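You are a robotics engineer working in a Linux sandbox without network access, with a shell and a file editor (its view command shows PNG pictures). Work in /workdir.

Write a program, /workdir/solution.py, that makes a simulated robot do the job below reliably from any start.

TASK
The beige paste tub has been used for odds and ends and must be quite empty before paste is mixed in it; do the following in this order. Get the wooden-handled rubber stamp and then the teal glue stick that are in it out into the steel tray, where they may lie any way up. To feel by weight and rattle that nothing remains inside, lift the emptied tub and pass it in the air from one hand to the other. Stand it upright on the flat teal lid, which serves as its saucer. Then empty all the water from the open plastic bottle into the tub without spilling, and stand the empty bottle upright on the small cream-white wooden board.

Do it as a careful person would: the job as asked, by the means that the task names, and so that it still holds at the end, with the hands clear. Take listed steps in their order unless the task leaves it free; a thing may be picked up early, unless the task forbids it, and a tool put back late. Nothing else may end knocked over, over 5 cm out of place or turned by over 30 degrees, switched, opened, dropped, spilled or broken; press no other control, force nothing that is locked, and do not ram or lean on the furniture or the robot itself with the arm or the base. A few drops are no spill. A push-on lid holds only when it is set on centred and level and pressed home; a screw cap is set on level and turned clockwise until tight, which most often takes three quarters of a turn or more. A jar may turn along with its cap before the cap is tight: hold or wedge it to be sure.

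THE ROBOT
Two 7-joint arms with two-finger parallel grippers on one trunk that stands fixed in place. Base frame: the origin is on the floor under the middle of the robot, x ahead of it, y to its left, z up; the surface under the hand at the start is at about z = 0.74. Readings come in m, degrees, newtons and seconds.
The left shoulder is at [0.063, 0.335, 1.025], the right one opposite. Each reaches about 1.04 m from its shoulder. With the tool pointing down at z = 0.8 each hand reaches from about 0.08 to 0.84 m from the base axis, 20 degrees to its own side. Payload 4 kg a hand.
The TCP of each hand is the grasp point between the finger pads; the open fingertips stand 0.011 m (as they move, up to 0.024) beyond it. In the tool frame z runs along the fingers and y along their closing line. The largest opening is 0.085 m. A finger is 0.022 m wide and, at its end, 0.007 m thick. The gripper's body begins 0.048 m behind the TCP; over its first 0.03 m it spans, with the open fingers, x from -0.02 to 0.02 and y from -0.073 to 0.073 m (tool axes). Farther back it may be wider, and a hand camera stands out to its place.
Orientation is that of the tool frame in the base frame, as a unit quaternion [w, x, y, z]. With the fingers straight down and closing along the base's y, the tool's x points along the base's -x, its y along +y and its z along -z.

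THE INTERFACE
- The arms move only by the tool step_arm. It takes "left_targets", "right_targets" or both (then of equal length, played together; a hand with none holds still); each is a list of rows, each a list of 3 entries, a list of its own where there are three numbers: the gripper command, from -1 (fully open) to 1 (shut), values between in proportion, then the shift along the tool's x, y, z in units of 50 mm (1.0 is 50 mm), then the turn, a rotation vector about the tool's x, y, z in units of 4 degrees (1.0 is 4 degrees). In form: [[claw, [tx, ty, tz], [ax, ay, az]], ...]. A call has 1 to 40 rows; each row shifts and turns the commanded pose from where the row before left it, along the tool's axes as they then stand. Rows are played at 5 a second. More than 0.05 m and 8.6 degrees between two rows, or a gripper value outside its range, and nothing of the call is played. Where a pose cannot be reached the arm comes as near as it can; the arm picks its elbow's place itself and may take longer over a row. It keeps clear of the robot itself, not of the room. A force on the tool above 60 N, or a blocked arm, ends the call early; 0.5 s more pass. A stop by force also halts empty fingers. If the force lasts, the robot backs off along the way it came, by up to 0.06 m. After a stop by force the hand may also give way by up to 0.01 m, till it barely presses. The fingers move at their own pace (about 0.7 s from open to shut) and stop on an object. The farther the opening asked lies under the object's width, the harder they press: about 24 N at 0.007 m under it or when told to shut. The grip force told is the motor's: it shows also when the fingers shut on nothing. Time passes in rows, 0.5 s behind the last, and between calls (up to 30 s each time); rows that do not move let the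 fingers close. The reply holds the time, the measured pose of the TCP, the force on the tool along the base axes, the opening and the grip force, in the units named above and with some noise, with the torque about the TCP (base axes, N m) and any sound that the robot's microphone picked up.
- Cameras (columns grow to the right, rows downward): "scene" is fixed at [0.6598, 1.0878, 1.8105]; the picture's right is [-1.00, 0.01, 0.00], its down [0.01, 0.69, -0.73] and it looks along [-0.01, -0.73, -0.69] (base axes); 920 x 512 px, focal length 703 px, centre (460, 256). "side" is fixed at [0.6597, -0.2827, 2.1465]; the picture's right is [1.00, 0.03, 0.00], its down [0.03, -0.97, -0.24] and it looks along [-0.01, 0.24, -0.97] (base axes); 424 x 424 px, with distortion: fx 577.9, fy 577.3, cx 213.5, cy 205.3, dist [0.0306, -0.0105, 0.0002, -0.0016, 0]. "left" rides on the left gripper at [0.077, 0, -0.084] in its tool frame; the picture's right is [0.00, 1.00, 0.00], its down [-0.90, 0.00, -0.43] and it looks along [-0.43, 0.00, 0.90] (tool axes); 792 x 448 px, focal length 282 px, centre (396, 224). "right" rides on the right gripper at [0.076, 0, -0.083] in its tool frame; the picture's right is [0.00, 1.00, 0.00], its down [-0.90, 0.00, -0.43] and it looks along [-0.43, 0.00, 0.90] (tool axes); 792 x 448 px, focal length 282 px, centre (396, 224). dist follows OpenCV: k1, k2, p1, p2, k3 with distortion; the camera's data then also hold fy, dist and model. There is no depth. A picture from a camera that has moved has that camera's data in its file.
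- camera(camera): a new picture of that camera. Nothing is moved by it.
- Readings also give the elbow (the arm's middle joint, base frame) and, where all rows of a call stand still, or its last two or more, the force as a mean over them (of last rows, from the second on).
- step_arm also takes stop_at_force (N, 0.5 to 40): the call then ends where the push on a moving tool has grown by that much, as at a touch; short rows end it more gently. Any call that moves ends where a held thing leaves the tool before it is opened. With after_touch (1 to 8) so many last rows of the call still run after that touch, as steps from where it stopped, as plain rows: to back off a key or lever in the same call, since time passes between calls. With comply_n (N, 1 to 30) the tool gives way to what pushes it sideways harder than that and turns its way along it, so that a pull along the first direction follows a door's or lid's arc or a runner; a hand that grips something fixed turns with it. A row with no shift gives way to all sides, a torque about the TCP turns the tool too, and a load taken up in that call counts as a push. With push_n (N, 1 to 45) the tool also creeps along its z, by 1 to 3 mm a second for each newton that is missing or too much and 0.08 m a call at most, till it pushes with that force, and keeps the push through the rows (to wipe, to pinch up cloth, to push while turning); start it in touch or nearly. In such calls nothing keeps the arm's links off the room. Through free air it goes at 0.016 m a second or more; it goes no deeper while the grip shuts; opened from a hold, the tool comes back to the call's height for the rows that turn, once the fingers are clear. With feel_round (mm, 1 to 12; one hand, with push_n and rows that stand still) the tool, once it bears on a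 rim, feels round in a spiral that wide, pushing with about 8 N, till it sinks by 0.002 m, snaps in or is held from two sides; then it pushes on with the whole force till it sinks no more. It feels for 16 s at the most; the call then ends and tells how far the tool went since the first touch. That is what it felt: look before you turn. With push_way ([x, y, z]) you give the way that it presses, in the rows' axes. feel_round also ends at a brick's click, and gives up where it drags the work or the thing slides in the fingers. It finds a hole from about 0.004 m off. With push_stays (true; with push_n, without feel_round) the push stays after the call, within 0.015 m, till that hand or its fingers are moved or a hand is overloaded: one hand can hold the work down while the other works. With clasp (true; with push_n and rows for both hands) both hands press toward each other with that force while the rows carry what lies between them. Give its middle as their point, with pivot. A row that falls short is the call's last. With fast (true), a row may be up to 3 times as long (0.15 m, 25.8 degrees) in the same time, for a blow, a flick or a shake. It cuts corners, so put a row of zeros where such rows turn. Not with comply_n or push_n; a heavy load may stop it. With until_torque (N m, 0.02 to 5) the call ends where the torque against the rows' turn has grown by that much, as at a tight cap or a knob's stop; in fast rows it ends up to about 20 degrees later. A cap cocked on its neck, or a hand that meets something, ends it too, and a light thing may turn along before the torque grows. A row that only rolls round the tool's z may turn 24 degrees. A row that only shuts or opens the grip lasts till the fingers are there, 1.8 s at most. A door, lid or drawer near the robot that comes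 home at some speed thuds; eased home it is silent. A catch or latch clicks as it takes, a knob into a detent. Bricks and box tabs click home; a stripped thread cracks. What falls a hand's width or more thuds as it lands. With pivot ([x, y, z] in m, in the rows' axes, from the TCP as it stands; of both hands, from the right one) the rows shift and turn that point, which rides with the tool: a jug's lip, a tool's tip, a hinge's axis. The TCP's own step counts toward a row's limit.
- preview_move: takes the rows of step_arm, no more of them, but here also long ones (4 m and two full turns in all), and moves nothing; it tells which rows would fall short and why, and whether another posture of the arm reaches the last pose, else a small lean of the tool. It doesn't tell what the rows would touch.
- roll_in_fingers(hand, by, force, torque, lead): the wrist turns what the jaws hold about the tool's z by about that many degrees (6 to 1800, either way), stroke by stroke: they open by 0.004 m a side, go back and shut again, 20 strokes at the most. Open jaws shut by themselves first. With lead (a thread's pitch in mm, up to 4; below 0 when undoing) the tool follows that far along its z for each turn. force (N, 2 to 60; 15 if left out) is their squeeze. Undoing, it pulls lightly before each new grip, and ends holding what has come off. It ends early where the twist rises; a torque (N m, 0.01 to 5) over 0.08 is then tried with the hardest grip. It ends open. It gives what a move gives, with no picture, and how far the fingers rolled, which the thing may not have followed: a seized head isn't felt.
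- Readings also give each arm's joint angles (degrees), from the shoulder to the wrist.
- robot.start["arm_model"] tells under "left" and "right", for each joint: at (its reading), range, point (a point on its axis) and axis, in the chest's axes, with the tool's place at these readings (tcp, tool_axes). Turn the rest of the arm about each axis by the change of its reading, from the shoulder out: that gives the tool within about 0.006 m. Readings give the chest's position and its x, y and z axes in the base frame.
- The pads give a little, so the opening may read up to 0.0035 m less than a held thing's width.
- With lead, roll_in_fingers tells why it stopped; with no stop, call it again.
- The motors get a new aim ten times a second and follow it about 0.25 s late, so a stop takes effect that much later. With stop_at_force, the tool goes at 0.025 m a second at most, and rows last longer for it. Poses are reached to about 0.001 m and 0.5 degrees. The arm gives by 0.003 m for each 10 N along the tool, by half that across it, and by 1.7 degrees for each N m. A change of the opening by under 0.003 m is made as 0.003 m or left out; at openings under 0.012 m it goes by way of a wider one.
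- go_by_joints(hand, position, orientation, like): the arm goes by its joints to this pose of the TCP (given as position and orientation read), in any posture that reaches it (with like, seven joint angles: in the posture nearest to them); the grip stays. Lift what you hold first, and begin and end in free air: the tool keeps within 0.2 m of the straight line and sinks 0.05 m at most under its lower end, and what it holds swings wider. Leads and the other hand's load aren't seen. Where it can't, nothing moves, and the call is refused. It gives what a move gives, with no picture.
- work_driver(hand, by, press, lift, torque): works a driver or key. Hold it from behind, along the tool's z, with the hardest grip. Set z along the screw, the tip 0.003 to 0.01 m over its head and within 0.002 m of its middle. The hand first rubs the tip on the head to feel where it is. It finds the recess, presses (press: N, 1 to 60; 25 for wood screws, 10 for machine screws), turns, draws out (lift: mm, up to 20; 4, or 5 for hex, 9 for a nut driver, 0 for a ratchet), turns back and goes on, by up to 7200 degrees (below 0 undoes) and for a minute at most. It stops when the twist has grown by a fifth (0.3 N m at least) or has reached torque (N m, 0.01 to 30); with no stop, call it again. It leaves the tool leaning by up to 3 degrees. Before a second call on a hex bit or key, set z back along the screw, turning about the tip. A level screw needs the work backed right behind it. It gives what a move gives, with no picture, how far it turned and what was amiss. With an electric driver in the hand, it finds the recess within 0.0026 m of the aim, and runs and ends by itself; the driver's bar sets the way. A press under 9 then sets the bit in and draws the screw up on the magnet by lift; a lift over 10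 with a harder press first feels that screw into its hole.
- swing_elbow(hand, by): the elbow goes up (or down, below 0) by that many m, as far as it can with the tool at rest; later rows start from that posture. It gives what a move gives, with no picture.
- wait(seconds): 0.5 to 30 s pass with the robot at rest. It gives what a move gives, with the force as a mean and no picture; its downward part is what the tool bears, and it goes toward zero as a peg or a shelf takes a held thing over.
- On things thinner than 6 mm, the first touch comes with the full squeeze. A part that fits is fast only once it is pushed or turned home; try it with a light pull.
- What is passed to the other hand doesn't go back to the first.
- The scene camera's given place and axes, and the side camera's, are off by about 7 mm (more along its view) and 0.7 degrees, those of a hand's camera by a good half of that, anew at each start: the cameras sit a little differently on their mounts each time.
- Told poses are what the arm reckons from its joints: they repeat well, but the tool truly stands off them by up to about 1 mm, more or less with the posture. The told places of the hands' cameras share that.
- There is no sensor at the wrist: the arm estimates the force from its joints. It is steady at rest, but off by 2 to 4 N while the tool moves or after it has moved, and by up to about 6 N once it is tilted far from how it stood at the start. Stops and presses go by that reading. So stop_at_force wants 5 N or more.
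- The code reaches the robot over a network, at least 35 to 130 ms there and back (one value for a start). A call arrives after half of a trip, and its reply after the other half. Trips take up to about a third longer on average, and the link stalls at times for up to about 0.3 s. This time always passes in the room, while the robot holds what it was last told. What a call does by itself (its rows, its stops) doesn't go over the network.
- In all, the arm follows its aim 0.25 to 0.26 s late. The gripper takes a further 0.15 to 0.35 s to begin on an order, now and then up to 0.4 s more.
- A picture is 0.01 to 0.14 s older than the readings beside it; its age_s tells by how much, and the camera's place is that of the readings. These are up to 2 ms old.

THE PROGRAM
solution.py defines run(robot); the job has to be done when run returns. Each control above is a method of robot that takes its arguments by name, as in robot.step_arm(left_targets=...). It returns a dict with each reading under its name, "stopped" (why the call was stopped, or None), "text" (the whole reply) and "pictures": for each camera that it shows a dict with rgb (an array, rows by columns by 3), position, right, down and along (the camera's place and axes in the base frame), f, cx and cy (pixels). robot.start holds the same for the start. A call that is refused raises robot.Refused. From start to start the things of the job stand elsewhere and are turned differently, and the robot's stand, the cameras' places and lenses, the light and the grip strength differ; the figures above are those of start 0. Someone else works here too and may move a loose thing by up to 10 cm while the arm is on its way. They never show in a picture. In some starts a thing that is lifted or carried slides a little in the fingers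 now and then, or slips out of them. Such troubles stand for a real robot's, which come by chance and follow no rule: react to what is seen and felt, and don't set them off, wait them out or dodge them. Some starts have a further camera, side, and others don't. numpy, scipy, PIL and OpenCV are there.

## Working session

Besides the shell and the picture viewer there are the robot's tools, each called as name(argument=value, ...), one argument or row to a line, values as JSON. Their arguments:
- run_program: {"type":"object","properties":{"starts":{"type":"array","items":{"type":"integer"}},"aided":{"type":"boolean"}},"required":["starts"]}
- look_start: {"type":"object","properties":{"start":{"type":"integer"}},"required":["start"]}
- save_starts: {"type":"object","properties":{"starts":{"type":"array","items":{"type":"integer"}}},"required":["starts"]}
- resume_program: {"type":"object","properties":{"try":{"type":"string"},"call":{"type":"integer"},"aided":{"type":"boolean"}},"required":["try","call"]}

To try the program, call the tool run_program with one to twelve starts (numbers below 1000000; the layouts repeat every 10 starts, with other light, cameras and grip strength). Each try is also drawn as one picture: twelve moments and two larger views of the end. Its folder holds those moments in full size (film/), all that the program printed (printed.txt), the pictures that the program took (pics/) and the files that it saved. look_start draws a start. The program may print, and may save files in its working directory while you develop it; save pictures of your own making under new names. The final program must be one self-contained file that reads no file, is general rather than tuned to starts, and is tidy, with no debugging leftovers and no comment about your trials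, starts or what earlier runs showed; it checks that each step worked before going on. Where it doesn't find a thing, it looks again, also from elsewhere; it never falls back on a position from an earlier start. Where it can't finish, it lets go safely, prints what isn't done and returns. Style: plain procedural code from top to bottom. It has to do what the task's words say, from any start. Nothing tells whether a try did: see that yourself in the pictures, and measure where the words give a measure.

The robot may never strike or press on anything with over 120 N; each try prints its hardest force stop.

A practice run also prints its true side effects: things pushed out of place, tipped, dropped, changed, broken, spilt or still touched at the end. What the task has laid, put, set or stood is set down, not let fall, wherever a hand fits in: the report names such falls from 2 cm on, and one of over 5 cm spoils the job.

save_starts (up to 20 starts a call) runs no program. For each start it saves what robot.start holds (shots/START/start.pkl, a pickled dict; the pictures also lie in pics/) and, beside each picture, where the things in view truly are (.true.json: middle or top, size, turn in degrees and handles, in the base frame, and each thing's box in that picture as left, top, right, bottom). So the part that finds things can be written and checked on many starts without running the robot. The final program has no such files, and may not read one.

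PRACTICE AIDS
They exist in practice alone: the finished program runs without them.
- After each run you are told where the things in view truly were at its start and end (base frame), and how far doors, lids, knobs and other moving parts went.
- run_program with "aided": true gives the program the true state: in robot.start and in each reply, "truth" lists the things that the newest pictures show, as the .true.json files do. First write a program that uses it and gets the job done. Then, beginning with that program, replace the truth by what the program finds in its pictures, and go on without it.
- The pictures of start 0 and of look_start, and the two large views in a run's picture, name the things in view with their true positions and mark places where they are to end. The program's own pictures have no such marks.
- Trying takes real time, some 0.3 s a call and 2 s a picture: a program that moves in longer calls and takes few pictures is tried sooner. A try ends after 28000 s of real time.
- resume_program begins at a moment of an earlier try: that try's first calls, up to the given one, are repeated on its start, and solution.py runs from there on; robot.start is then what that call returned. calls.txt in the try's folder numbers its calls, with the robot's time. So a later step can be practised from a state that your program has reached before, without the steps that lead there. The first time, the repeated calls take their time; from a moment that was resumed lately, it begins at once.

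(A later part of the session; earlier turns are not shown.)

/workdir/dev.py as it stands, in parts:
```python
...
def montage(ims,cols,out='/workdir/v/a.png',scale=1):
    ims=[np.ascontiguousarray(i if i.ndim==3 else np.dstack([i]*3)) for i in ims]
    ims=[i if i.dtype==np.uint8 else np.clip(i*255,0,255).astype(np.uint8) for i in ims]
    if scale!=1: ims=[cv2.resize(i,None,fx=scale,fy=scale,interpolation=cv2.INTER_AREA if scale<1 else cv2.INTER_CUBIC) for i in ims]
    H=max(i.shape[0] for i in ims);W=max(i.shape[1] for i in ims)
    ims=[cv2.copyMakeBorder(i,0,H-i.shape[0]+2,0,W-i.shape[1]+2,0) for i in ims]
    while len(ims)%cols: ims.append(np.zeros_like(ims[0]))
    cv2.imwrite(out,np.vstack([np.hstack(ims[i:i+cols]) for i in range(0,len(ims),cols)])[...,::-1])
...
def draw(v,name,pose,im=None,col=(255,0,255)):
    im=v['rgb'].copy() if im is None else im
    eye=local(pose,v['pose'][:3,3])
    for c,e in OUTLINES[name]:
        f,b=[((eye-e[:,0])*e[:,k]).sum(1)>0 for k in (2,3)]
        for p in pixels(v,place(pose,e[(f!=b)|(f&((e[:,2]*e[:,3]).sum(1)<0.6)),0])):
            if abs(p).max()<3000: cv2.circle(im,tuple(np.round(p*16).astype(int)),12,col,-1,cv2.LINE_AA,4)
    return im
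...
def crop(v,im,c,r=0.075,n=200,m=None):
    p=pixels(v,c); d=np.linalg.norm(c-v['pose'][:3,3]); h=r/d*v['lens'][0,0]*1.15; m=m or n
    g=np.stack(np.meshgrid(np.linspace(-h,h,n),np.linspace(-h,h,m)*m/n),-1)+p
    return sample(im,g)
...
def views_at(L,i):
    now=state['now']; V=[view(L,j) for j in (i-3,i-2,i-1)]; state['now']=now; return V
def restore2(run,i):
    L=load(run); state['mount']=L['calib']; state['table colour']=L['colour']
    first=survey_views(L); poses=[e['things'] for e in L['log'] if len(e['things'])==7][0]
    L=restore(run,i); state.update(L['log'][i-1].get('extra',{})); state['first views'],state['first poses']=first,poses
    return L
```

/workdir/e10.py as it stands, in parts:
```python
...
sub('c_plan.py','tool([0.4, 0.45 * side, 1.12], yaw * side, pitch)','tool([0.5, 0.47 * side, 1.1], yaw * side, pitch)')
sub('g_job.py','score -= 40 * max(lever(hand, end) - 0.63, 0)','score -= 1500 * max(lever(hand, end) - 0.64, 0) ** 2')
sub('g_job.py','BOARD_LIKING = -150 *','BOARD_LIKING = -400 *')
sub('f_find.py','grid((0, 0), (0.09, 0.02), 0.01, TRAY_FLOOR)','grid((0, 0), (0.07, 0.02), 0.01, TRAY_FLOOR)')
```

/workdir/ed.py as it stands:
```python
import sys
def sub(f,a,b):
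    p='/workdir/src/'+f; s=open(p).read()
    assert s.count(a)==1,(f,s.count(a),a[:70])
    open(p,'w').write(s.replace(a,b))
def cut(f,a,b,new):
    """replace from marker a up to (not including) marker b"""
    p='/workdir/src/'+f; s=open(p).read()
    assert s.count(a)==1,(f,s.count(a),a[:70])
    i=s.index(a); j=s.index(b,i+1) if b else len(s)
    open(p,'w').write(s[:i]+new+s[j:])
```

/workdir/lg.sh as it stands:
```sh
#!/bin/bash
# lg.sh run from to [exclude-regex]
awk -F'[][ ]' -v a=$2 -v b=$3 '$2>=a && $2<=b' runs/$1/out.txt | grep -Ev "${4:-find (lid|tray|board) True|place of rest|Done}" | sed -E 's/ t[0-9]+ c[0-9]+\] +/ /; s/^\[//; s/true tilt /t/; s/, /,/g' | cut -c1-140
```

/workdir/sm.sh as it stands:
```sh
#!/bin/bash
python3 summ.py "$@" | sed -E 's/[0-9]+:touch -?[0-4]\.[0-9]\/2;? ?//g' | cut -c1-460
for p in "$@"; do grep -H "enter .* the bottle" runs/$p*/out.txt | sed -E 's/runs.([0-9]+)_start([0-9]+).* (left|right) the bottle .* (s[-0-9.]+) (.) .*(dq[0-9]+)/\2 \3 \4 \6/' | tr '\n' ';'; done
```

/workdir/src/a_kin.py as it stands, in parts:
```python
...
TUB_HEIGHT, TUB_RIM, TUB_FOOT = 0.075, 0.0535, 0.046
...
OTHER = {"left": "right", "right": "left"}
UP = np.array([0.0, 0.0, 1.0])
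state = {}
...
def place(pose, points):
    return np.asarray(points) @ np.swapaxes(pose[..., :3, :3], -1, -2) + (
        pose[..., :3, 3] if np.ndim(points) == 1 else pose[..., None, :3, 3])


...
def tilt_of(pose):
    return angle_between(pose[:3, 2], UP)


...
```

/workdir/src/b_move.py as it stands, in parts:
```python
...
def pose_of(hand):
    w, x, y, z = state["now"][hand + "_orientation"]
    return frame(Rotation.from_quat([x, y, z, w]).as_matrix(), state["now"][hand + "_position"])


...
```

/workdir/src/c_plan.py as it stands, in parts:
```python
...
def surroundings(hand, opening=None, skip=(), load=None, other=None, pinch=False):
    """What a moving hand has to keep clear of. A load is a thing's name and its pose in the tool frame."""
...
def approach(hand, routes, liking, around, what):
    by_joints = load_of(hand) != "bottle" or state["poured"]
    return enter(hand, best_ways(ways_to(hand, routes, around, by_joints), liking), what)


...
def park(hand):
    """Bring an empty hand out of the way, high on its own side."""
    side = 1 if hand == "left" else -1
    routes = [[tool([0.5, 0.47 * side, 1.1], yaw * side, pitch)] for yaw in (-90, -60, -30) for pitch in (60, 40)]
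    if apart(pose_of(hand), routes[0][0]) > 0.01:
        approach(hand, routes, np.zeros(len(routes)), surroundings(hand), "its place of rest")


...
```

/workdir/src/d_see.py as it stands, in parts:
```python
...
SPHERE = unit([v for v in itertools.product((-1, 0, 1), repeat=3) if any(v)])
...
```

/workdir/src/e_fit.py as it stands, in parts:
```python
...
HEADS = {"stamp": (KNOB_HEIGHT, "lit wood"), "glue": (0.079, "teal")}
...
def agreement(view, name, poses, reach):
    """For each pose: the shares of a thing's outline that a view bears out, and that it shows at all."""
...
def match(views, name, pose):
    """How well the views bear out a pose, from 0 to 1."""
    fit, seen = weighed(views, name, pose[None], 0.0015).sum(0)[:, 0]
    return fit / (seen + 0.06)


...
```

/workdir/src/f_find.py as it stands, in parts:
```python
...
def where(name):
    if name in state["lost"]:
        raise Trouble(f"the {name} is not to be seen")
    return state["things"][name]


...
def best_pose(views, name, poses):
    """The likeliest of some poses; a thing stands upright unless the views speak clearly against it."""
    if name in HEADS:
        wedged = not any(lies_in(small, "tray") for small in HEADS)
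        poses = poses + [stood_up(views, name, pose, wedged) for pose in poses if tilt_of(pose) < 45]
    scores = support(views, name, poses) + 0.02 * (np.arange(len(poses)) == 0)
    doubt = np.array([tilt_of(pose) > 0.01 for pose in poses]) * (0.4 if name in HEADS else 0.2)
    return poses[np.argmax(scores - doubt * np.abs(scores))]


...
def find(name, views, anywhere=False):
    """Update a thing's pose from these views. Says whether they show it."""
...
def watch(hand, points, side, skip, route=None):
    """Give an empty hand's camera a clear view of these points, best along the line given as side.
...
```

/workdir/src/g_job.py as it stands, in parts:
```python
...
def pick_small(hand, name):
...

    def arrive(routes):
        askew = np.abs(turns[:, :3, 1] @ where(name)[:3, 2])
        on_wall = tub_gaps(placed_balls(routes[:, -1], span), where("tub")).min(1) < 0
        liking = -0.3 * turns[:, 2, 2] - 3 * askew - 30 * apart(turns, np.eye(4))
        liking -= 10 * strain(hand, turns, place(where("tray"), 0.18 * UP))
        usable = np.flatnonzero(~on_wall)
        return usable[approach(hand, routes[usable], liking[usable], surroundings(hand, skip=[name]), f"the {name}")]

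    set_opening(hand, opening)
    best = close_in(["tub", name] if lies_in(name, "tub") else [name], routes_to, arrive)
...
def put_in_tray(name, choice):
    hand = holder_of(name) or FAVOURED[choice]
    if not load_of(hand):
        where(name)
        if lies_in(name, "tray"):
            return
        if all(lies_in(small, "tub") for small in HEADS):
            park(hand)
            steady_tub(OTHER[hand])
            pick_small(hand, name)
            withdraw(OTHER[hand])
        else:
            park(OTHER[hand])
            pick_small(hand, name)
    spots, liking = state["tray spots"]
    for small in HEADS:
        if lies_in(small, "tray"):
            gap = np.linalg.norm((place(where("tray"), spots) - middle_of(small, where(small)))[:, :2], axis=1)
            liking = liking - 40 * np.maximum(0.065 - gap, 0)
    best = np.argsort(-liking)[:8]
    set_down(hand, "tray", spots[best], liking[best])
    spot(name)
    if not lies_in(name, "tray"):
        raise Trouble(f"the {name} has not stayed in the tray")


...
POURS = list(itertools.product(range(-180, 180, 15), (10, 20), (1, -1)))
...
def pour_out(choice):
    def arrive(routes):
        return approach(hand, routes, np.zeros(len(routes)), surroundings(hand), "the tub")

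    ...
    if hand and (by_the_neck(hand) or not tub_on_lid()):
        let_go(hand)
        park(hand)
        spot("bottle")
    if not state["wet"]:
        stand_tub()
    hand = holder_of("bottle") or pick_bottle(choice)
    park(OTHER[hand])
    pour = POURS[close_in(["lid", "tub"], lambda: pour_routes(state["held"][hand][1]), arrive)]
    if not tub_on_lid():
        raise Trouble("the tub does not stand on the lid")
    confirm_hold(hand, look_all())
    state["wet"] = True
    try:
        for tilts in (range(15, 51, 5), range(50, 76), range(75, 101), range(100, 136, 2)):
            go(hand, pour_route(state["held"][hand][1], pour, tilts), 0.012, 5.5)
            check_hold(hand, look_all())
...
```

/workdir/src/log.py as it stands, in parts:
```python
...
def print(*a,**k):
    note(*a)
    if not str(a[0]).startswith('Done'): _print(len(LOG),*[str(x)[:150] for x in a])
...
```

run_program(
  starts=[137,139,130,135,136,138],
)

```text
start 137: the program ran to its end; ended at 374 s after 203 calls; force stops 0; side effects: none; picture: runs/022_start137/film.png
truly, at the start (base frame, m): rubber stamp middle [0.694, -0.063, 0.791], turned -142.0 degrees; steel tray top [0.536, 0.218, 0.744], turned -166.0 degrees; glue stick middle [0.654, -0.095, 0.808], turned -139.0 degrees; paste tub middle [0.682, -0.071, 0.778], turned -140.0 degrees; tub lid middle [0.402, -0.011, 0.746], turned 27.0 degrees; water bottle middle [0.769, -0.273, 0.846], turned 76.0 degrees; primed board middle [0.962, 0.236, 0.744], turned -152.0 degrees; paper ball middle [0.579, -0.367, 0.757]; sponge middle [0.481, -0.452, 0.756]
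truly, at the end (base frame, m): rubber stamp middle [0.476, 0.198, 0.783], turned -100.0 degrees; steel tray top [0.536, 0.218, 0.744], turned -166.0 degrees; glue stick middle [0.53, 0.237, 0.792], turned -93.0 degrees; paste tub middle [0.401, -0.013, 0.791], turned -43.0 degrees; tub lid middle [0.402, -0.011, 0.746], turned 27.0 degrees; water bottle middle [0.961, 0.234, 0.854], turned 101.0 degrees; primed board middle [0.962, 0.236, 0.744], turned -152.0 degrees; sponge middle [0.481, -0.452, 0.756]; paper ball middle [0.453, -0.551, 0.755]; paper ball middle [0.579, -0.367, 0.757]; practice sheet middle [0.664, -0.494, 0.74], its own corners [[0.686, -0.368, 0.74], [0.538, -0.516, 0.74], [0.642, -0.621, 0.74], [0.791, -0.472, 0.74]], 100% lying open; sharpener crank middle [0.514, -0.759, 0.801], turned to 0.0 degrees (shut 0.0, open 360.0); shavings drawer middle [0.556, -0.71, 0.763], slid to 0.0 (shut 0.0, open 0.046); ruler middle [0.681, 0.28, 0.764], turned -111.0 degrees; pot sharpener middle [0.603, 0.232, 0.76], turned -135.0 degrees; steel tray middle [0.536, 0.218, 0.753], turned -166.0 degrees
truly, parts that move: sharpener crank turns from 0 (shut) to 360 (open) degrees: 0 at the start, 0 to 0 on the way, 0 at the end; shavings drawer slides from 0 (shut) to 46 (open) mm: 0 at the start, 0 to 0 on the way, 0 at the end

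start 139: the program ran to its end; ended at 405 s after 202 calls; force stops 0; side effects: none; picture: runs/022_start139/film.png
truly, at the start (base frame, m): rubber stamp middle [0.694, -0.063, 0.791], turned -142.0 degrees; steel tray top [0.536, 0.218, 0.744], turned -166.0 degrees; glue stick middle [0.654, -0.095, 0.808], turned -139.0 degrees; paste tub middle [0.682, -0.071, 0.778], turned -140.0 degrees; tub lid middle [0.379, 0.007, 0.746], turned -20.0 degrees; water bottle middle [0.709, -0.26, 0.846], turned 22.0 degrees; primed board middle [0.989, 0.265, 0.744], turned -130.0 degrees
truly, at the end (base frame, m): rubber stamp middle [0.496, 0.204, 0.783], turned -99.0 degrees; steel tray top [0.536, 0.218, 0.744], turned -166.0 degrees; glue stick middle [0.552, 0.242, 0.792], turned -108.0 degrees; paste tub middle [0.38, 0.007, 0.791], turned -17.0 degrees; tub lid middle [0.379, 0.007, 0.746], turned -20.0 degrees; water bottle middle [0.989, 0.264, 0.854], turned 42.0 degrees; primed board middle [0.989, 0.265, 0.744], turned -130.0 degrees; sponge middle [0.481, -0.453, 0.756]; paper ball middle [0.453, -0.551, 0.755]; paper ball middle [0.579, -0.367, 0.757]; practice sheet middle [0.664, -0.494, 0.74], its own corners [[0.686, -0.368, 0.74], [0.537, -0.516, 0.74], [0.642, -0.621, 0.74], [0.791, -0.472, 0.74]], 100% lying open; sharpener crank middle [0.514, -0.759, 0.801], turned to 0.0 degrees (shut 0.0, open 360.0); shavings drawer middle [0.556, -0.71, 0.763], slid to 0.0 (shut 0.0, open 0.046); ruler middle [0.681, 0.28, 0.764], turned -112.0 degrees; pot sharpener middle [0.603, 0.231, 0.76], turned -135.0 degrees; steel tray middle [0.536, 0.218, 0.753], turned -166.0 degrees
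truly, parts that move: sharpener crank turns from 0 (shut) to 360 (open) degrees: 0 at the start, 0 to 0 on the way, 0 at the end; shavings drawer slides from 0 (shut) to 46 (open) mm: 0 at the start, 0 to 0 on the way, 0 at the end

start 130: the program ran to its end; ended at 378 s after 203 calls; force stops 0; side effects: none; picture: runs/022_start130/film.png
truly, at the start (base frame, m): rubber stamp middle [0.623, -0.063, 0.791], turned -142.0 degrees; steel tray top [0.466, 0.218, 0.744], turned -166.0 degrees; glue stick middle [0.583, -0.095, 0.808], turned -139.0 degrees; paste tub middle [0.611, -0.071, 0.778], turned -140.0 degrees; tub lid middle [0.424, -0.108, 0.746], turned -142.0 degrees; water bottle middle [0.66, -0.219, 0.846], turned -131.0 degrees; primed board middle [0.958, 0.234, 0.744], turned -169.0 degrees; paper ball middle [0.509, -0.367, 0.757]
truly, at the end (base frame, m): rubber stamp middle [0.413, 0.2, 0.783], turned -99.0 degrees; steel tray top [0.466, 0.218, 0.744], turned -166.0 degrees; glue stick middle [0.469, 0.24, 0.792], turned -18.0 degrees; paste tub middle [0.424, -0.109, 0.791], turned 55.0 degrees; tub lid middle [0.424, -0.108, 0.746], turned -142.0 degrees; water bottle middle [0.957, 0.235, 0.854], turned -107.0 degrees; primed board middle [0.958, 0.234, 0.744], turned -169.0 degrees; sponge middle [0.41, -0.452, 0.756]; paper ball middle [0.509, -0.367, 0.757]; practice sheet middle [0.593, -0.494, 0.74], its own corners [[0.615, -0.368, 0.74], [0.467, -0.516, 0.74], [0.571, -0.621, 0.74], [0.72, -0.472, 0.74]], 100% lying open; paper ball middle [0.383, -0.551, 0.755]; ruler middle [0.611, 0.28, 0.764], turned -112.0 degrees; shavings drawer middle [0.485, -0.71, 0.763], slid to 0.0 (shut 0.0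, open 0.046); pot sharpener middle [0.532, 0.232, 0.76], turned -135.0 degrees; sharpener crank middle [0.443, -0.759, 0.801], turned to 0.0 degrees (shut 0.0, open 360.0); 2B pencil middle [0.728, -0.544, 0.744], turned -131.0 degrees
truly, parts that move: shavings drawer slides from 0 (shut) to 46 (open) mm: 0 at the start, 0 to 0 on the way, 0 at the end; sharpener crank turns from 0 (shut) to 360 (open) degrees: 0 at the start, 0 to 0 on the way, 0 at the end

start 135: the program ran to its end; ended at 523 s after 269 calls; force stops 0; side effects: none; picture: runs/022_start135/film.png
truly, at the start (base frame, m): rubber stamp middle [0.623, -0.063, 0.791], turned -142.0 degrees; steel tray top [0.466, 0.218, 0.744], turned -166.0 degrees; glue stick middle [0.583, -0.095, 0.808], turned -139.0 degrees; paste tub middle [0.611, -0.071, 0.778], turned -140.0 degrees; tub lid middle [0.325, -0.006, 0.746], turned 76.0 degrees; water bottle middle [0.585, -0.233, 0.846], turned -95.0 degrees; primed board middle [0.905, 0.136, 0.744], turned -33.0 degrees; steel tray middle [0.466, 0.218, 0.753], turned -166.0 degrees; pot sharpener middle [0.532, 0.232, 0.76], turned -135.0 degrees; paper ball middle [0.509, -0.367, 0.757]; ruler middle [0.611, 0.28, 0.764], turned -112.0 degrees; sponge middle [0.41, -0.452, 0.756]
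truly, at the end (base frame, m): rubber stamp middle [0.396, 0.199, 0.783], turned -84.0 degrees; steel tray top [0.466, 0.218, 0.744], turned -166.0 degrees; glue stick middle [0.465, 0.217, 0.792], turned -94.0 degrees; paste tub middle [0.323, -0.007, 0.791], turned -80.0 degrees; tub lid middle [0.325, -0.006, 0.746], turned 76.0 degrees; water bottle middle [0.905, 0.141, 0.855], turned -93.0 degrees; primed board middle [0.905, 0.136, 0.744], turned -33.0 degrees; sponge middle [0.41, -0.452, 0.756]; paper ball middle [0.509, -0.367, 0.757]; paper ball middle [0.383, -0.551, 0.755]; practice sheet middle [0.593, -0.494, 0.74], its own corners [[0.615, -0.368, 0.74], [0.467, -0.516, 0.74], [0.571, -0.621, 0.74], [0.72, -0.472, 0.74]], 100% lying open; ruler middle [0.611, 0.28, 0.764], turned -112.0 degrees; shavings drawer middle [0.485, -0.71, 0.763], slid to 0.0 (shut 0.0, open 0.046); pot sharpener middle [0.532, 0.232, 0.76], turned -135.0 degrees; sharpener crank middle [0.443, -0.759, 0.801], turned to 0.0 degrees (shut 0.0, open 360.0); 2B pencil middle [0.728, -0.544, 0.744], turned -131.0 degrees
truly, parts that move: shavings drawer slides from 0 (shut) to 46 (open) mm: 0 at the start, 0 to 0 on the way, 0 at the end; sharpener crank turns from 0 (shut) to 360 (open) degrees: 0 at the start, 0 to 0 on the way, 0 at the end
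139 Trying again, as the tub does not stand on the lid.

start 136: the program ran to its end; ended at 397 s after 198 calls; force stops 0; side effects: none; picture: runs/022_start136/film.png
truly, at the start (base frame, m): rubber stamp middle [0.623, -0.134, 0.791], turned -142.0 degrees; steel tray top [0.466, 0.147, 0.744], turned -166.0 degrees; glue stick middle [0.583, -0.166, 0.808], turned -139.0 degrees; paste tub middle [0.611, -0.141, 0.778], turned -140.0 degrees; tub lid middle [0.367, -0.124, 0.746], turned 31.0 degrees; water bottle middle [0.628, -0.351, 0.846], turned 36.0 degrees; primed board middle [0.904, 0.069, 0.744], turned 64.0 degrees; paper ball middle [0.509, -0.438, 0.757]; sponge middle [0.41, -0.523, 0.756]
truly, at the end (base frame, m): rubber stamp middle [0.418, 0.132, 0.783], turned -86.0 degrees; steel tray top [0.466, 0.147, 0.744], turned -166.0 degrees; glue stick middle [0.469, 0.169, 0.792], turned -79.0 degrees; paste tub middle [0.367, -0.124, 0.791], turned 167.0 degrees; tub lid middle [0.367, -0.124, 0.746], turned 31.0 degrees; water bottle middle [0.904, 0.07, 0.855], turned 45.0 degrees; primed board middle [0.904, 0.069, 0.744], turned 64.0 degrees; paper ball middle [0.509, -0.438, 0.757]; sponge middle [0.41, -0.523, 0.756]; practice sheet middle [0.593, -0.565, 0.74], its own corners [[0.615, -0.438, 0.74], [0.467, -0.587, 0.74], [0.571, -0.691, 0.74], [0.72, -0.543, 0.74]], 100% lying open; paper ball middle [0.383, -0.622, 0.755]; lid middle [0.735, -0.424, 0.746], turned -135.0 degrees; ruler middle [0.611, 0.209, 0.764], turned -112.0 degrees; 2B pencil middle [0.728, -0.615, 0.744], turned -131.0 degrees

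start 138: the program ran to its end; ended at 384 s after 203 calls; force stops 0; side effects: none; picture: runs/022_start138/film.png
truly, at the start (base frame, m): rubber stamp middle [0.659, -0.098, 0.791], turned -142.0 degrees; steel tray top [0.501, 0.183, 0.744], turned -166.0 degrees; glue stick middle [0.619, -0.13, 0.808], turned -139.0 degrees; paste tub middle [0.647, -0.106, 0.778], turned -140.0 degrees; tub lid middle [0.491, -0.171, 0.746], turned 80.0 degrees; water bottle middle [0.722, -0.306, 0.846], turned -38.0 degrees; primed board middle [0.808, 0.098, 0.744], turned 54.0 degrees; steel tray middle [0.501, 0.183, 0.753], turned -166.0 degrees; pot sharpener middle [0.568, 0.196, 0.76], turned -135.0 degrees; ruler middle [0.646, 0.244, 0.764], turned -112.0 degrees
truly, at the end (base frame, m): rubber stamp middle [0.451, 0.168, 0.783], turned -98.0 degrees; steel tray top [0.501, 0.183, 0.744], turned -166.0 degrees; glue stick middle [0.503, 0.207, 0.792], turned -34.0 degrees; paste tub middle [0.491, -0.17, 0.791], turned -26.0 degrees; tub lid middle [0.491, -0.171, 0.746], turned 80.0 degrees; water bottle middle [0.809, 0.1, 0.855], turned 8.0 degrees; primed board middle [0.808, 0.098, 0.744], turned 54.0 degrees; sponge middle [0.446, -0.488, 0.756]; paper ball middle [0.544, -0.402, 0.757]; paper ball middle [0.418, -0.587, 0.755]; practice sheet middle [0.629, -0.53, 0.74], its own corners [[0.651, -0.403, 0.74], [0.502, -0.551, 0.74], [0.607, -0.656, 0.74], [0.755, -0.508, 0.74]], 100% lying open; ruler middle [0.646, 0.244, 0.764], turned -112.0 degrees; pot sharpener middle [0.568, 0.196, 0.76], turned -135.0 degrees
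truly, parts that move: shavings drawer slides from 0 (shut) to 46 (open) mm: 0 at the start, 0 to 0 on the way, 0 at the end
```

```bash
cd /workdir && ./sm.sh 022
```

```text
022_start130 rs rg rt lt lb | fbot.31 hbot.45 | 33:its place of rest s0.77 J; 133:the bottle s2.77 J; 
022_start135 rs rg rt lt lb lt lb | flid.44 fbot.49 fsta.47 hbot.43 | 139:Trying again, as the tub does not stand on the lid.; 
022_start136 rs rg rt lt lb | fbot.42 fsta.49 hbot.38 | 195:MISS bottle
022_start137 rs rg rt lt lb | fbot.42 hbot.42 | 42:touch 5.8/6; 133:the bottle s2.32 J; 
022_start138 rs rg rt lt rb | hbot.45 | 102:its place of rest s0.78 J; 131:its place of rest s0.77 J; 
022_start139 rs rg rt lt lb | fbot.49 fsta.47 | 60:the tray s0.47 1; 126:its place of rest s0.75 J; 199:MISS bottle
130 left s2.77 dq21;135 left s2.90 dq19;135 left s2.98 dq10;136 left s2.96 dq24;137 left s2.32 dq28;138 right s2.94 dq48;139 left s2.97 dq23;
```

```bash
cd /workdir && ./lg.sh 022_start135 100 215 "find (tray|board|glue|stamp) True|place of rest|Done"; python3 - <<'E'
from dev import *
L=restore2('022_start135',139); V=views_at(L,139); T=L['log'][139]['things']
print({k:T[k][:3,3] for k in ('lid','tub')})
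montage([crop(v,draw(v,'lid',T['lid'],draw(v,'tub',T['tub']),(0,0,255)),T['tub'][:3,3]+0.03*UP,0.1,400) for v in V],3)
for v in V: print(v['camera'],agreement(v,'lid',T['lid'][None],0.0015)[:,0],agreement(v,'tub',T['tub'][None],0.0015)[:,0])
E
```

```text
100 enter left the lid n108 k9 s0.99 1 [0.37,-0.03,0.91] y-125 p50 dq6
101 enter right a view n339 k81 s2.22 1 [0.43,-0.19,0.89] y120 p25 dq0
104 find lid True [0.324,-0.005,0.74] 0d q0.81
104 hold tub [0.322,-0.007,0.834] 2d q0.44->0.67 by 4mm 1d
109 find lid True [0.325,-0.005,0.74] 0d q0.69
109 hold tub [0.323,-0.005,0.773] 0d q0.61->0.61 by 0mm 0d
113 touch left 1.6mm calls 2
116 hold tub [0.325,-0.005,0.754] 0d q0.66->0.66 by 0mm 0d
121 find tub True [0.326,-0.005,0.753] 0d q0.72
125 enter left the bottle n12 k10 s2.90 4 [0.5,-0.18,0.88] y-30 p20 dq19
128 find bottle True [0.584,-0.232,0.74] 0d q0.61
130 take left bottle 0.0608 [1.9,2.2,1.5]
136 enter left the tub n20 k22 s0.80 1 [0.37,-0.02,0.96] y-105 p20 dq113
139 find lid True [0.325,-0.008,0.74] 0d q0.68
139 find tub True [0.329,-0.011,0.745] 19d q0.58
139 Trying again,as the tub does not stand on the lid.
142 enter right a view n466 k80 s2.32 1 [0.49,-0.22,0.91] y120 p10 dq0
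145 hold bottle [0.402,-0.031,0.848] 15d q0.49->0.57 by 2mm 0d
149 find lid True [0.325,-0.009,0.74] 0d q0.44
149 find tub True [0.334,-0.007,0.745] 18d q0.57
151 enter left put its load back n20 k14 s0.99 1 [0.58,-0.23,0.94] y-80 p20 dq12
155 touch left 0.3mm calls 2
161 find bottle True [0.585,-0.231,0.74] 0d q0.67
163 enter left the tub n281 k43 s0.98 1 [0.36,-0.01,0.94] y-104 p53 dq17
166 find tub True [0.324,-0.006,0.753] 0d q0.78
168 take left tub 0.0055 [-1.8,2.1,-0.6]
174 enter left the lid n135 k15 s0.79 1 [0.38,0.01,0.91] y-86 p60 dq15
175 enter right a view n337 k71 s1.97 1 [0.3,-0.11,1.0] y75 p65 dq1
178 find lid True [0.324,-0.006,0.74] 0d q0.83
178 hold tub [0.328,-0.011,0.837] 1d q0.41->0.76 by 5mm 0d
183 find lid True [0.324,-0.006,0.74] 0d q0.72
183 hold tub [0.325,-0.007,0.772] 0d q0.76->0.76 by 0mm 0d
187 touch left 2.8mm calls 2
190 hold tub [0.323,-0.007,0.756] 0d q0.73->0.73 by 0mm 0d
195 find tub True [0.322,-0.006,0.753] 0d q0.77
199 enter left the bottle n12 k6 s2.98 1 [0.58,-0.13,0.88] y-90 p20 dq10
202 find bottle True [0.584,-0.23,0.74] 0d q0.69
204 take left bottle 0.0612 [-0.9,4.9,-0.6]
210 enter left the tub n29 k22 s0.95 1 [0.37,-0.02,0.96] y-105 p20 dq139
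213 find lid True [0.323,-0.006,0.74] 0d q0.73
213 find tub True [0.322,-0.004,0.753] 0d q0.66
{'lid': array([ 0.3246, -0.0078,  0.74  ]), 'tub': array([ 0.3287, -0.0107,  0.7447])}
left [0. 0.] [0.1275 0.205 ]
right [0.4357 0.506 ] [0.1573 0.1735]
scene [0. 0.] [0. 0.]
```

View /workdir/v/a.png

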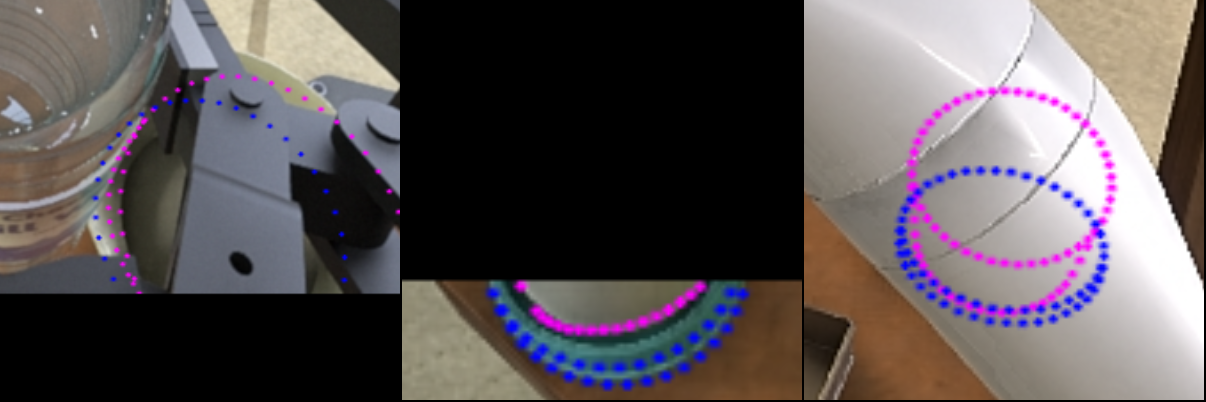

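```bash
cd /workdir && cat > e11.py <<'E'
from ed import *
sub('g_job.py','''    def arrive(routes):
        return approach(hand, routes, np.zeros(len(routes)), surroundings(hand), "the tub")

    if state["poured"]:
''','''    def arrive(routes):
        park(OTHER[hand])
        best = approach(hand, routes, np.zeros(len(routes)), surroundings(hand), "the tub")
        points = place(where("tub"), TUB_HEIGHT * UP + TUB_RIM * SPHERE)
        watch(OTHER[hand], points, pose_of(hand)[:3, 2], ["tub"], routes[best])
        return best

    if state["poured"]:
''')
sub('g_job.py','''    park(OTHER[hand])
    pour = POURS''','''    pour = POURS''')
sub('f_find.py','''    doubt = np.array([tilt_of(pose) > 0.01 for pose in poses]) * (0.4 if name in HEADS else 0.2)
    return poses[np.argmax(scores - doubt * np.abs(scores))]
''','''    doubt = 0.4 * np.abs(scores) if name in HEADS else 0.2 * np.abs(scores) + 0.06
    return poses[np.argmax(scores - doubt * [tilt_of(pose) > 0.01 for pose in poses])]
''')
E
python3 e11.py; ./mk.sh dev; python3 - <<'E'
from dev import *
for i in (139,149):
    L=restore2('022_start135',139); V=views_at(L,i); print(find('lid',V),find('tub',V),where('tub')[:3,3],tilt_of(where('tub')),match(V,'tub',where('tub')))
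E
```

```text
1757 solution.py
True True [ 0.3267 -0.0053  0.753 ] 0.0 0.5594962483225118
True True [ 0.3266 -0.006   0.753 ] 0.0 0.5950768168042686
```

run_program(
  starts=[145,141,142,143,144,147],
)

```text
start 145: the program ran to its end; ended at 373 s after 197 calls; force stops 0; side effects: none; picture: runs/023_start145/film.png
truly, at the start (base frame, m): rubber stamp middle [0.623, -0.063, 0.791], turned -142.0 degrees; steel tray top [0.466, 0.218, 0.744], turned -166.0 degrees; glue stick middle [0.583, -0.095, 0.808], turned -139.0 degrees; paste tub middle [0.611, -0.071, 0.778], turned -140.0 degrees; tub lid middle [0.325, -0.006, 0.746], turned 76.0 degrees; water bottle middle [0.585, -0.233, 0.846], turned -95.0 degrees; primed board middle [0.905, 0.136, 0.744], turned -33.0 degrees; steel tray middle [0.466, 0.218, 0.753], turned -166.0 degrees; pot sharpener middle [0.532, 0.232, 0.76], turned -135.0 degrees; ruler middle [0.611, 0.28, 0.764], turned -112.0 degrees; paper ball middle [0.509, -0.367, 0.757]; sponge middle [0.41, -0.452, 0.756]
truly, at the end (base frame, m): rubber stamp middle [0.394, 0.198, 0.783], turned -99.0 degrees; steel tray top [0.466, 0.218, 0.744], turned -166.0 degrees; glue stick middle [0.458, 0.205, 0.792], turned -109.0 degrees; paste tub middle [0.324, -0.007, 0.791], turned -80.0 degrees; tub lid middle [0.325, -0.006, 0.746], turned 76.0 degrees; water bottle middle [0.899, 0.14, 0.855], turned -111.0 degrees; primed board middle [0.905, 0.136, 0.744], turned -33.0 degrees; sponge middle [0.41, -0.452, 0.756]; paper ball middle [0.509, -0.367, 0.757]; practice sheet middle [0.593, -0.494, 0.74], its own corners [[0.615, -0.368, 0.74], [0.467, -0.516, 0.74], [0.571, -0.621, 0.74], [0.72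, -0.472, 0.74]], 100% lying open; paper ball middle [0.383, -0.551, 0.755]; ruler middle [0.611, 0.28, 0.764], turned -112.0 degrees; pot sharpener middle [0.532, 0.232, 0.76], turned -135.0 degrees; 2B pencil middle [0.728, -0.544, 0.744], turned -131.0 degrees; steel tray middle [0.466, 0.218, 0.753], turned -166.0 degrees; lid middle [0.735, -0.353, 0.746], turned -135.0 degrees
truly, parts that move: shavings drawer slides from 0 (shut) to 46 (open) mm: 0 at the start, 0 to 0 on the way, 0 at the end; sharpener crank turns from 0 (shut) to 360 (open) degrees: 0 at the start, 0 to 0 on the way, 0 at the end

start 141: the program ran to its end; ended at 370 s after 201 calls; force stops 0; side effects: none; picture: runs/023_start141/film.png
truly, at the start (base frame, m): rubber stamp middle [0.623, -0.063, 0.791], turned -142.0 degrees; steel tray top [0.466, 0.218, 0.744], turned -166.0 degrees; glue stick middle [0.583, -0.095, 0.808], turned -139.0 degrees; paste tub middle [0.611, -0.071, 0.778], turned -140.0 degrees; tub lid middle [0.448, -0.133, 0.746], turned -5.0 degrees; water bottle middle [0.528, -0.288, 0.846], turned 46.0 degrees; primed board middle [0.88, 0.132, 0.744], turned 29.0 degrees; steel tray middle [0.466, 0.218, 0.753], turned -166.0 degrees
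truly, at the end (base frame, m): rubber stamp middle [0.426, 0.206, 0.783], turned -99.0 degrees; steel tray top [0.466, 0.218, 0.744], turned -166.0 degrees; glue stick middle [0.479, 0.241, 0.792], turned -110.0 degrees; paste tub middle [0.448, -0.134, 0.791], turned -72.0 degrees; tub lid middle [0.448, -0.133, 0.746], turned -5.0 degrees; water bottle middle [0.881, 0.131, 0.855], turned 10.0 degrees; primed board middle [0.88, 0.132, 0.744], turned 29.0 degrees; sponge middle [0.41, -0.452, 0.756]; paper ball middle [0.509, -0.367, 0.757]; paper ball middle [0.383, -0.551, 0.755]; practice sheet middle [0.593, -0.494, 0.74], its own corners [[0.615, -0.368, 0.74], [0.467, -0.516, 0.74], [0.571, -0.621, 0.74], [0.72, -0.472, 0.74]], 100% lying open; ruler middle [0.611, 0.28, 0.764], turned -112.0 degrees; pot sharpener middle [0.532, 0.232, 0.76], turned -135.0 degrees; shavings drawer middle [0.485, -0.71, 0.763], slid to 0.0 (shut 0.0, open 0.046); 2B pencil middle [0.728, -0.544, 0.744], turned -131.0 degrees; steel tray middle [0.466, 0.218, 0.753], turned -166.0 degrees
truly, parts that move: shavings drawer slides from 0 (shut) to 46 (open) mm: 0 at the start, 0 to 0 on the way, 0 at the end; sharpener crank turns from 0 (shut) to 360 (open) degrees: 0 at the start, 0 to 0 on the way, 0 at the end

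start 142: the program ran to its end; ended at 370 s after 197 calls; force stops 0; side effects: none; picture: runs/023_start142/film.png
truly, at the start (base frame, m): rubber stamp middle [0.694, -0.063, 0.791], turned -142.0 degrees; steel tray top [0.536, 0.218, 0.744], turned -166.0 degrees; glue stick middle [0.654, -0.095, 0.808], turned -139.0 degrees; paste tub middle [0.682, -0.071, 0.778], turned -140.0 degrees; tub lid middle [0.501, -0.102, 0.746], turned 33.0 degrees; water bottle middle [0.677, -0.263, 0.846], turned 96.0 degrees; primed board middle [0.952, 0.233, 0.744], turned -142.0 degrees
truly, at the end (base frame, m): rubber stamp middle [0.477, 0.2, 0.783], turned -99.0 degrees; steel tray top [0.536, 0.218, 0.744], turned -166.0 degrees; glue stick middle [0.532, 0.238, 0.792], turned -110.0 degrees; paste tub middle [0.5, -0.103, 0.791], turned -71.0 degrees; tub lid middle [0.501, -0.102, 0.746], turned 33.0 degrees; water bottle middle [0.949, 0.232, 0.854], turned 155.0 degrees; primed board middle [0.952, 0.233, 0.744], turned -142.0 degrees; sponge middle [0.481, -0.452, 0.756]; paper ball middle [0.453, -0.551, 0.755]; paper ball middle [0.579, -0.367, 0.757]; practice sheet middle [0.664, -0.494, 0.74], its own corners [[0.686, -0.368, 0.74], [0.538, -0.516, 0.74], [0.642, -0.621, 0.74], [0.791, -0.472, 0.74]], 100% lying open; ruler middle [0.681, 0.28, 0.764], turned -112.0 degrees; pot sharpener middle [0.603, 0.232, 0.76], turned -135.0 degrees; steel tray middle [0.536, 0.218, 0.753], turned -166.0 degrees
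truly, parts that move: shavings drawer slides from 0 (shut) to 46 (open) mm: 0 at the start, 0 to 0 on the way, 0 at the end; sharpener crank turns from 0 (shut) to 360 (open) degrees: 0 at the start, 0 to 0 on the way, 0 at the end

start 143: the program ran to its end; ended at 387 s after 201 calls; force stops 0; side effects: none; picture: runs/023_start143/film.png
truly, at the start (base frame, m): rubber stamp middle [0.623, -0.063, 0.791], turned -142.0 degrees; steel tray top [0.466, 0.218, 0.744], turned -166.0 degrees; glue stick middle [0.583, -0.095, 0.808], turned -139.0 degrees; paste tub middle [0.611, -0.071, 0.778], turned -140.0 degrees; tub lid middle [0.475, -0.147, 0.746], turned 146.0 degrees; water bottle middle [0.619, -0.253, 0.846], turned -138.0 degrees; primed board middle [0.873, 0.148, 0.744], turned -50.0 degrees; steel tray middle [0.466, 0.218, 0.753], turned -166.0 degrees; pot sharpener middle [0.532, 0.232, 0.76], turned -135.0 degrees
truly, at the end (base frame, m): rubber stamp middle [0.397, 0.196, 0.783], turned -100.0 degrees; steel tray top [0.466, 0.218, 0.744], turned -166.0 degrees; glue stick middle [0.465, 0.218, 0.792], turned -109.0 degrees; paste tub middle [0.475, -0.146, 0.791], turned -75.0 degrees; tub lid middle [0.475, -0.147, 0.746], turned 146.0 degrees; water bottle middle [0.873, 0.145, 0.855], turned -158.0 degrees; primed board middle [0.873, 0.148, 0.744], turned -50.0 degrees; sponge middle [0.41, -0.452, 0.756]; paper ball middle [0.509, -0.367, 0.757]; practice sheet middle [0.593, -0.494, 0.74], its own corners [[0.615, -0.368, 0.74], [0.467, -0.516, 0.74], [0.571, -0.621, 0.74], [0.72, -0.472, 0.74]], 100% lying open; paper ball middle [0.383, -0.551, 0.755]; ruler middle [0.611, 0.28, 0.764],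 turned -112.0 degrees; shavings drawer middle [0.485, -0.71, 0.763], slid to 0.0 (shut 0.0, open 0.046); pot sharpener middle [0.532, 0.232, 0.76], turned -135.0 degrees; sharpener crank middle [0.443, -0.759, 0.801], turned to 0.0 degrees (shut 0.0, open 360.0); 2B pencil middle [0.728, -0.544, 0.744], turned -131.0 degrees
truly, parts that move: shavings drawer slides from 0 (shut) to 46 (open) mm: 0 at the start, 0 to 0 on the way, 0 at the end; sharpener crank turns from 0 (shut) to 360 (open) degrees: 0 at the start, 0 to 0 on the way, 0 at the end

start 144: the program ran to its end; ended at 372 s after 197 calls; force stops 0; side effects: none; picture: runs/023_start144/film.png
truly, at the start (base frame, m): rubber stamp middle [0.659, -0.098, 0.791], turned -142.0 degrees; steel tray top [0.501, 0.182, 0.744], turned -166.0 degrees; glue stick middle [0.619, -0.13, 0.808], turned -139.0 degrees; paste tub middle [0.647, -0.106, 0.778], turned -140.0 degrees; tub lid middle [0.523, -0.202, 0.746], turned 93.0 degrees; water bottle middle [0.874, -0.365, 0.846], turned 101.0 degrees; primed board middle [0.919, 0.12, 0.744], turned 92.0 degrees; paper ball middle [0.544, -0.402, 0.757]; sponge middle [0.445, -0.488, 0.756]
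truly, at the end (base frame, m): rubber stamp middle [0.445, 0.165, 0.783], turned -84.0 degrees; steel tray top [0.501, 0.182, 0.744], turned -166.0 degrees; glue stick middle [0.511, 0.185, 0.792], turned -95.0 degrees; paste tub middle [0.521, -0.203, 0.791], turned -119.0 degrees; tub lid middle [0.523, -0.202, 0.746], turned 93.0 degrees; water bottle middle [0.918, 0.124, 0.855], turned 159.0 degrees; primed board middle [0.919, 0.12, 0.744], turned 92.0 degrees; sponge middle [0.445, -0.488, 0.756]; paper ball middle [0.544, -0.402, 0.757]; paper ball middle [0.418, -0.587, 0.755]; practice sheet middle [0.629, -0.53, 0.74], its own corners [[0.651, -0.403, 0.74], [0.502, -0.552, 0.74], [0.607, -0.656, 0.74], [0.755, -0.508, 0.74]], 100% lying open; ruler middle [0.646, 0.244, 0.764], turned -112.0 degrees; shavings drawer middle [0.521, -0.745, 0.763], slid to 0.0 (shut 0.0, open 0.046); pot sharpener middle [0.568, 0.196, 0.76], turned -135.0 degrees
truly, parts that move: shavings drawer slides from 0 (shut) to 46 (open) mm: 0 at the start, 0 to 0 on the way, 0 at the end; sharpener crank turns from 0 (shut) to 360 (open) degrees: 0 at the start, 0 to 0 on the way, 0 at the end

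start 147: the program ran to its end; ended at 376 s after 197 calls; force stops 0; side effects: none; picture: runs/023_start147/film.png
truly, at the start (base frame, m): rubber stamp middle [0.694, -0.063, 0.791], turned -142.0 degrees; steel tray top [0.536, 0.218, 0.744], turned -166.0 degrees; glue stick middle [0.654, -0.095, 0.808], turned -139.0 degrees; paste tub middle [0.682, -0.071, 0.778], turned -140.0 degrees; tub lid middle [0.402, -0.011, 0.746], turned 27.0 degrees; water bottle middle [0.769, -0.273, 0.846], turned 76.0 degrees; primed board middle [0.962, 0.236, 0.744], turned -152.0 degrees; paper ball middle [0.579, -0.367, 0.757]; sponge middle [0.481, -0.452, 0.756]
truly, at the end (base frame, m): rubber stamp middle [0.475, 0.198, 0.783], turned -99.0 degrees; steel tray top [0.536, 0.218, 0.744], turned -166.0 degrees; glue stick middle [0.531, 0.238, 0.792], turned -93.0 degrees; paste tub middle [0.401, -0.012, 0.791], turned -118.0 degrees; tub lid middle [0.402, -0.011, 0.746], turned 27.0 degrees; water bottle middle [0.962, 0.236, 0.854], turned 126.0 degrees; primed board middle [0.962, 0.236, 0.744], turned -152.0 degrees; sponge middle [0.481, -0.452, 0.756]; paper ball middle [0.453, -0.551, 0.755]; paper ball middle [0.579, -0.367, 0.757]; practice sheet middle [0.664, -0.494, 0.74], its own corners [[0.686, -0.368, 0.74], [0.538, -0.516, 0.74], [0.642, -0.621, 0.74], [0.791, -0.472, 0.74]], 100% lying open; sharpener crank middle [0.514, -0.759, 0.801], turned to 0.0 degrees (shut 0.0, open 360.0); shavings drawer middle [0.556, -0.71, 0.763], slid to 0.0 (shut 0.0, open 0.046); ruler middle [0.681, 0.28, 0.764], turned -112.0 degrees; pot sharpener middle [0.603, 0.232, 0.76], turned -135.0 degrees; steel tray middle [0.536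, 0.218, 0.753], turned -166.0 degrees
truly, parts that move: sharpener crank turns from 0 (shut) to 360 (open) degrees: 0 at the start, 0 to 0 on the way, 0 at the end; shavings drawer slides from 0 (shut) to 46 (open) mm: 0 at the start, 0 to 0 on the way, 0 at the end
```

```bash
cd /workdir && ./sm.sh 023; echo; grep -h -A1 "enter .* the tub .* p[12][0-9] " runs/023*/out.txt | grep -v "^--" | cut -c1-110
```

```text
023_start141 rs rg rt lt rb | fbot.33 hbot.45 | 33:its place of rest s0.77 J; 64:the tray s0.37 1; 
023_start142 rs rg rt lt lb | fbot.48 hbot.40 | 
023_start143 rs rg rt lt rb | fbot.43 hbot.39 | 33:its place of rest s0.77 J; 
023_start144 rs rg rt lt rb | fbot.47 hbot.49 | 
023_start145 rs rg rt lt lb |  | 125:the bottle s2.76 J; 
023_start147 rs rg rt lt lb | fbot.35 hbot.39 | 
141 right s2.84 dq12;142 left s2.97 dq21;143 right s2.98 dq13;144 right s2.91 dq17;145 left s2.76 dq36;147 left s2.31 dq28;
[140 t276 c91]   enter right the tub n14 k78 s0.96 1 [0.4, -0.14, 0.96] y105 p20 dq135
[141 t282 c94]   enter left a view n319 k25 s2.15 1 [0.45, 0.07, 0.92] y-90 p25 dq1
[136 t275 c94]   enter left the tub n71 k31 s0.98 1 [0.45, -0.12, 0.96] y-75 p20 dq63
[137 t280 c97]   enter right a view n338 k73 s2.09 1 [0.5, -0.31, 0.92] y90 p25 dq0
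[140 t285 c84]   enter right the tub n15 k78 s0.90 4 [0.42, -0.16, 0.96] y105 p20 dq133
[141 t293 c88]   enter left a view n336 k25 s2.15 1 [0.47, 0.06, 0.92] y-90 p25 dq1
[136 t272 c93]   enter right the tub n27 k74 s0.96 1 [0.47, -0.2, 0.96] y90 p20 dq97
[137 t281 c97]   enter left a view n307 k25 s2.16 1 [0.52, 0.01, 0.92] y-90 p25 dq0
[136 t278 c101]   enter left the tub n16 k24 s0.58 1 [0.38, -0.01, 0.96] y-87 p20 dq150
[137 t284 c104]   enter right a view n401 k72 s2.28 1 [0.32, -0.23, 0.86] y90 p10 dq1
[136 t281 c99]   enter left the tub n42 k59 s0.96 1 [0.43, -0.05, 0.96] y30 p20 dq132
[137 t286 c102]   enter right a view n260 k169 s1.58 1 [0.4, -0.28, 0.97] y90 p25 dq1
```

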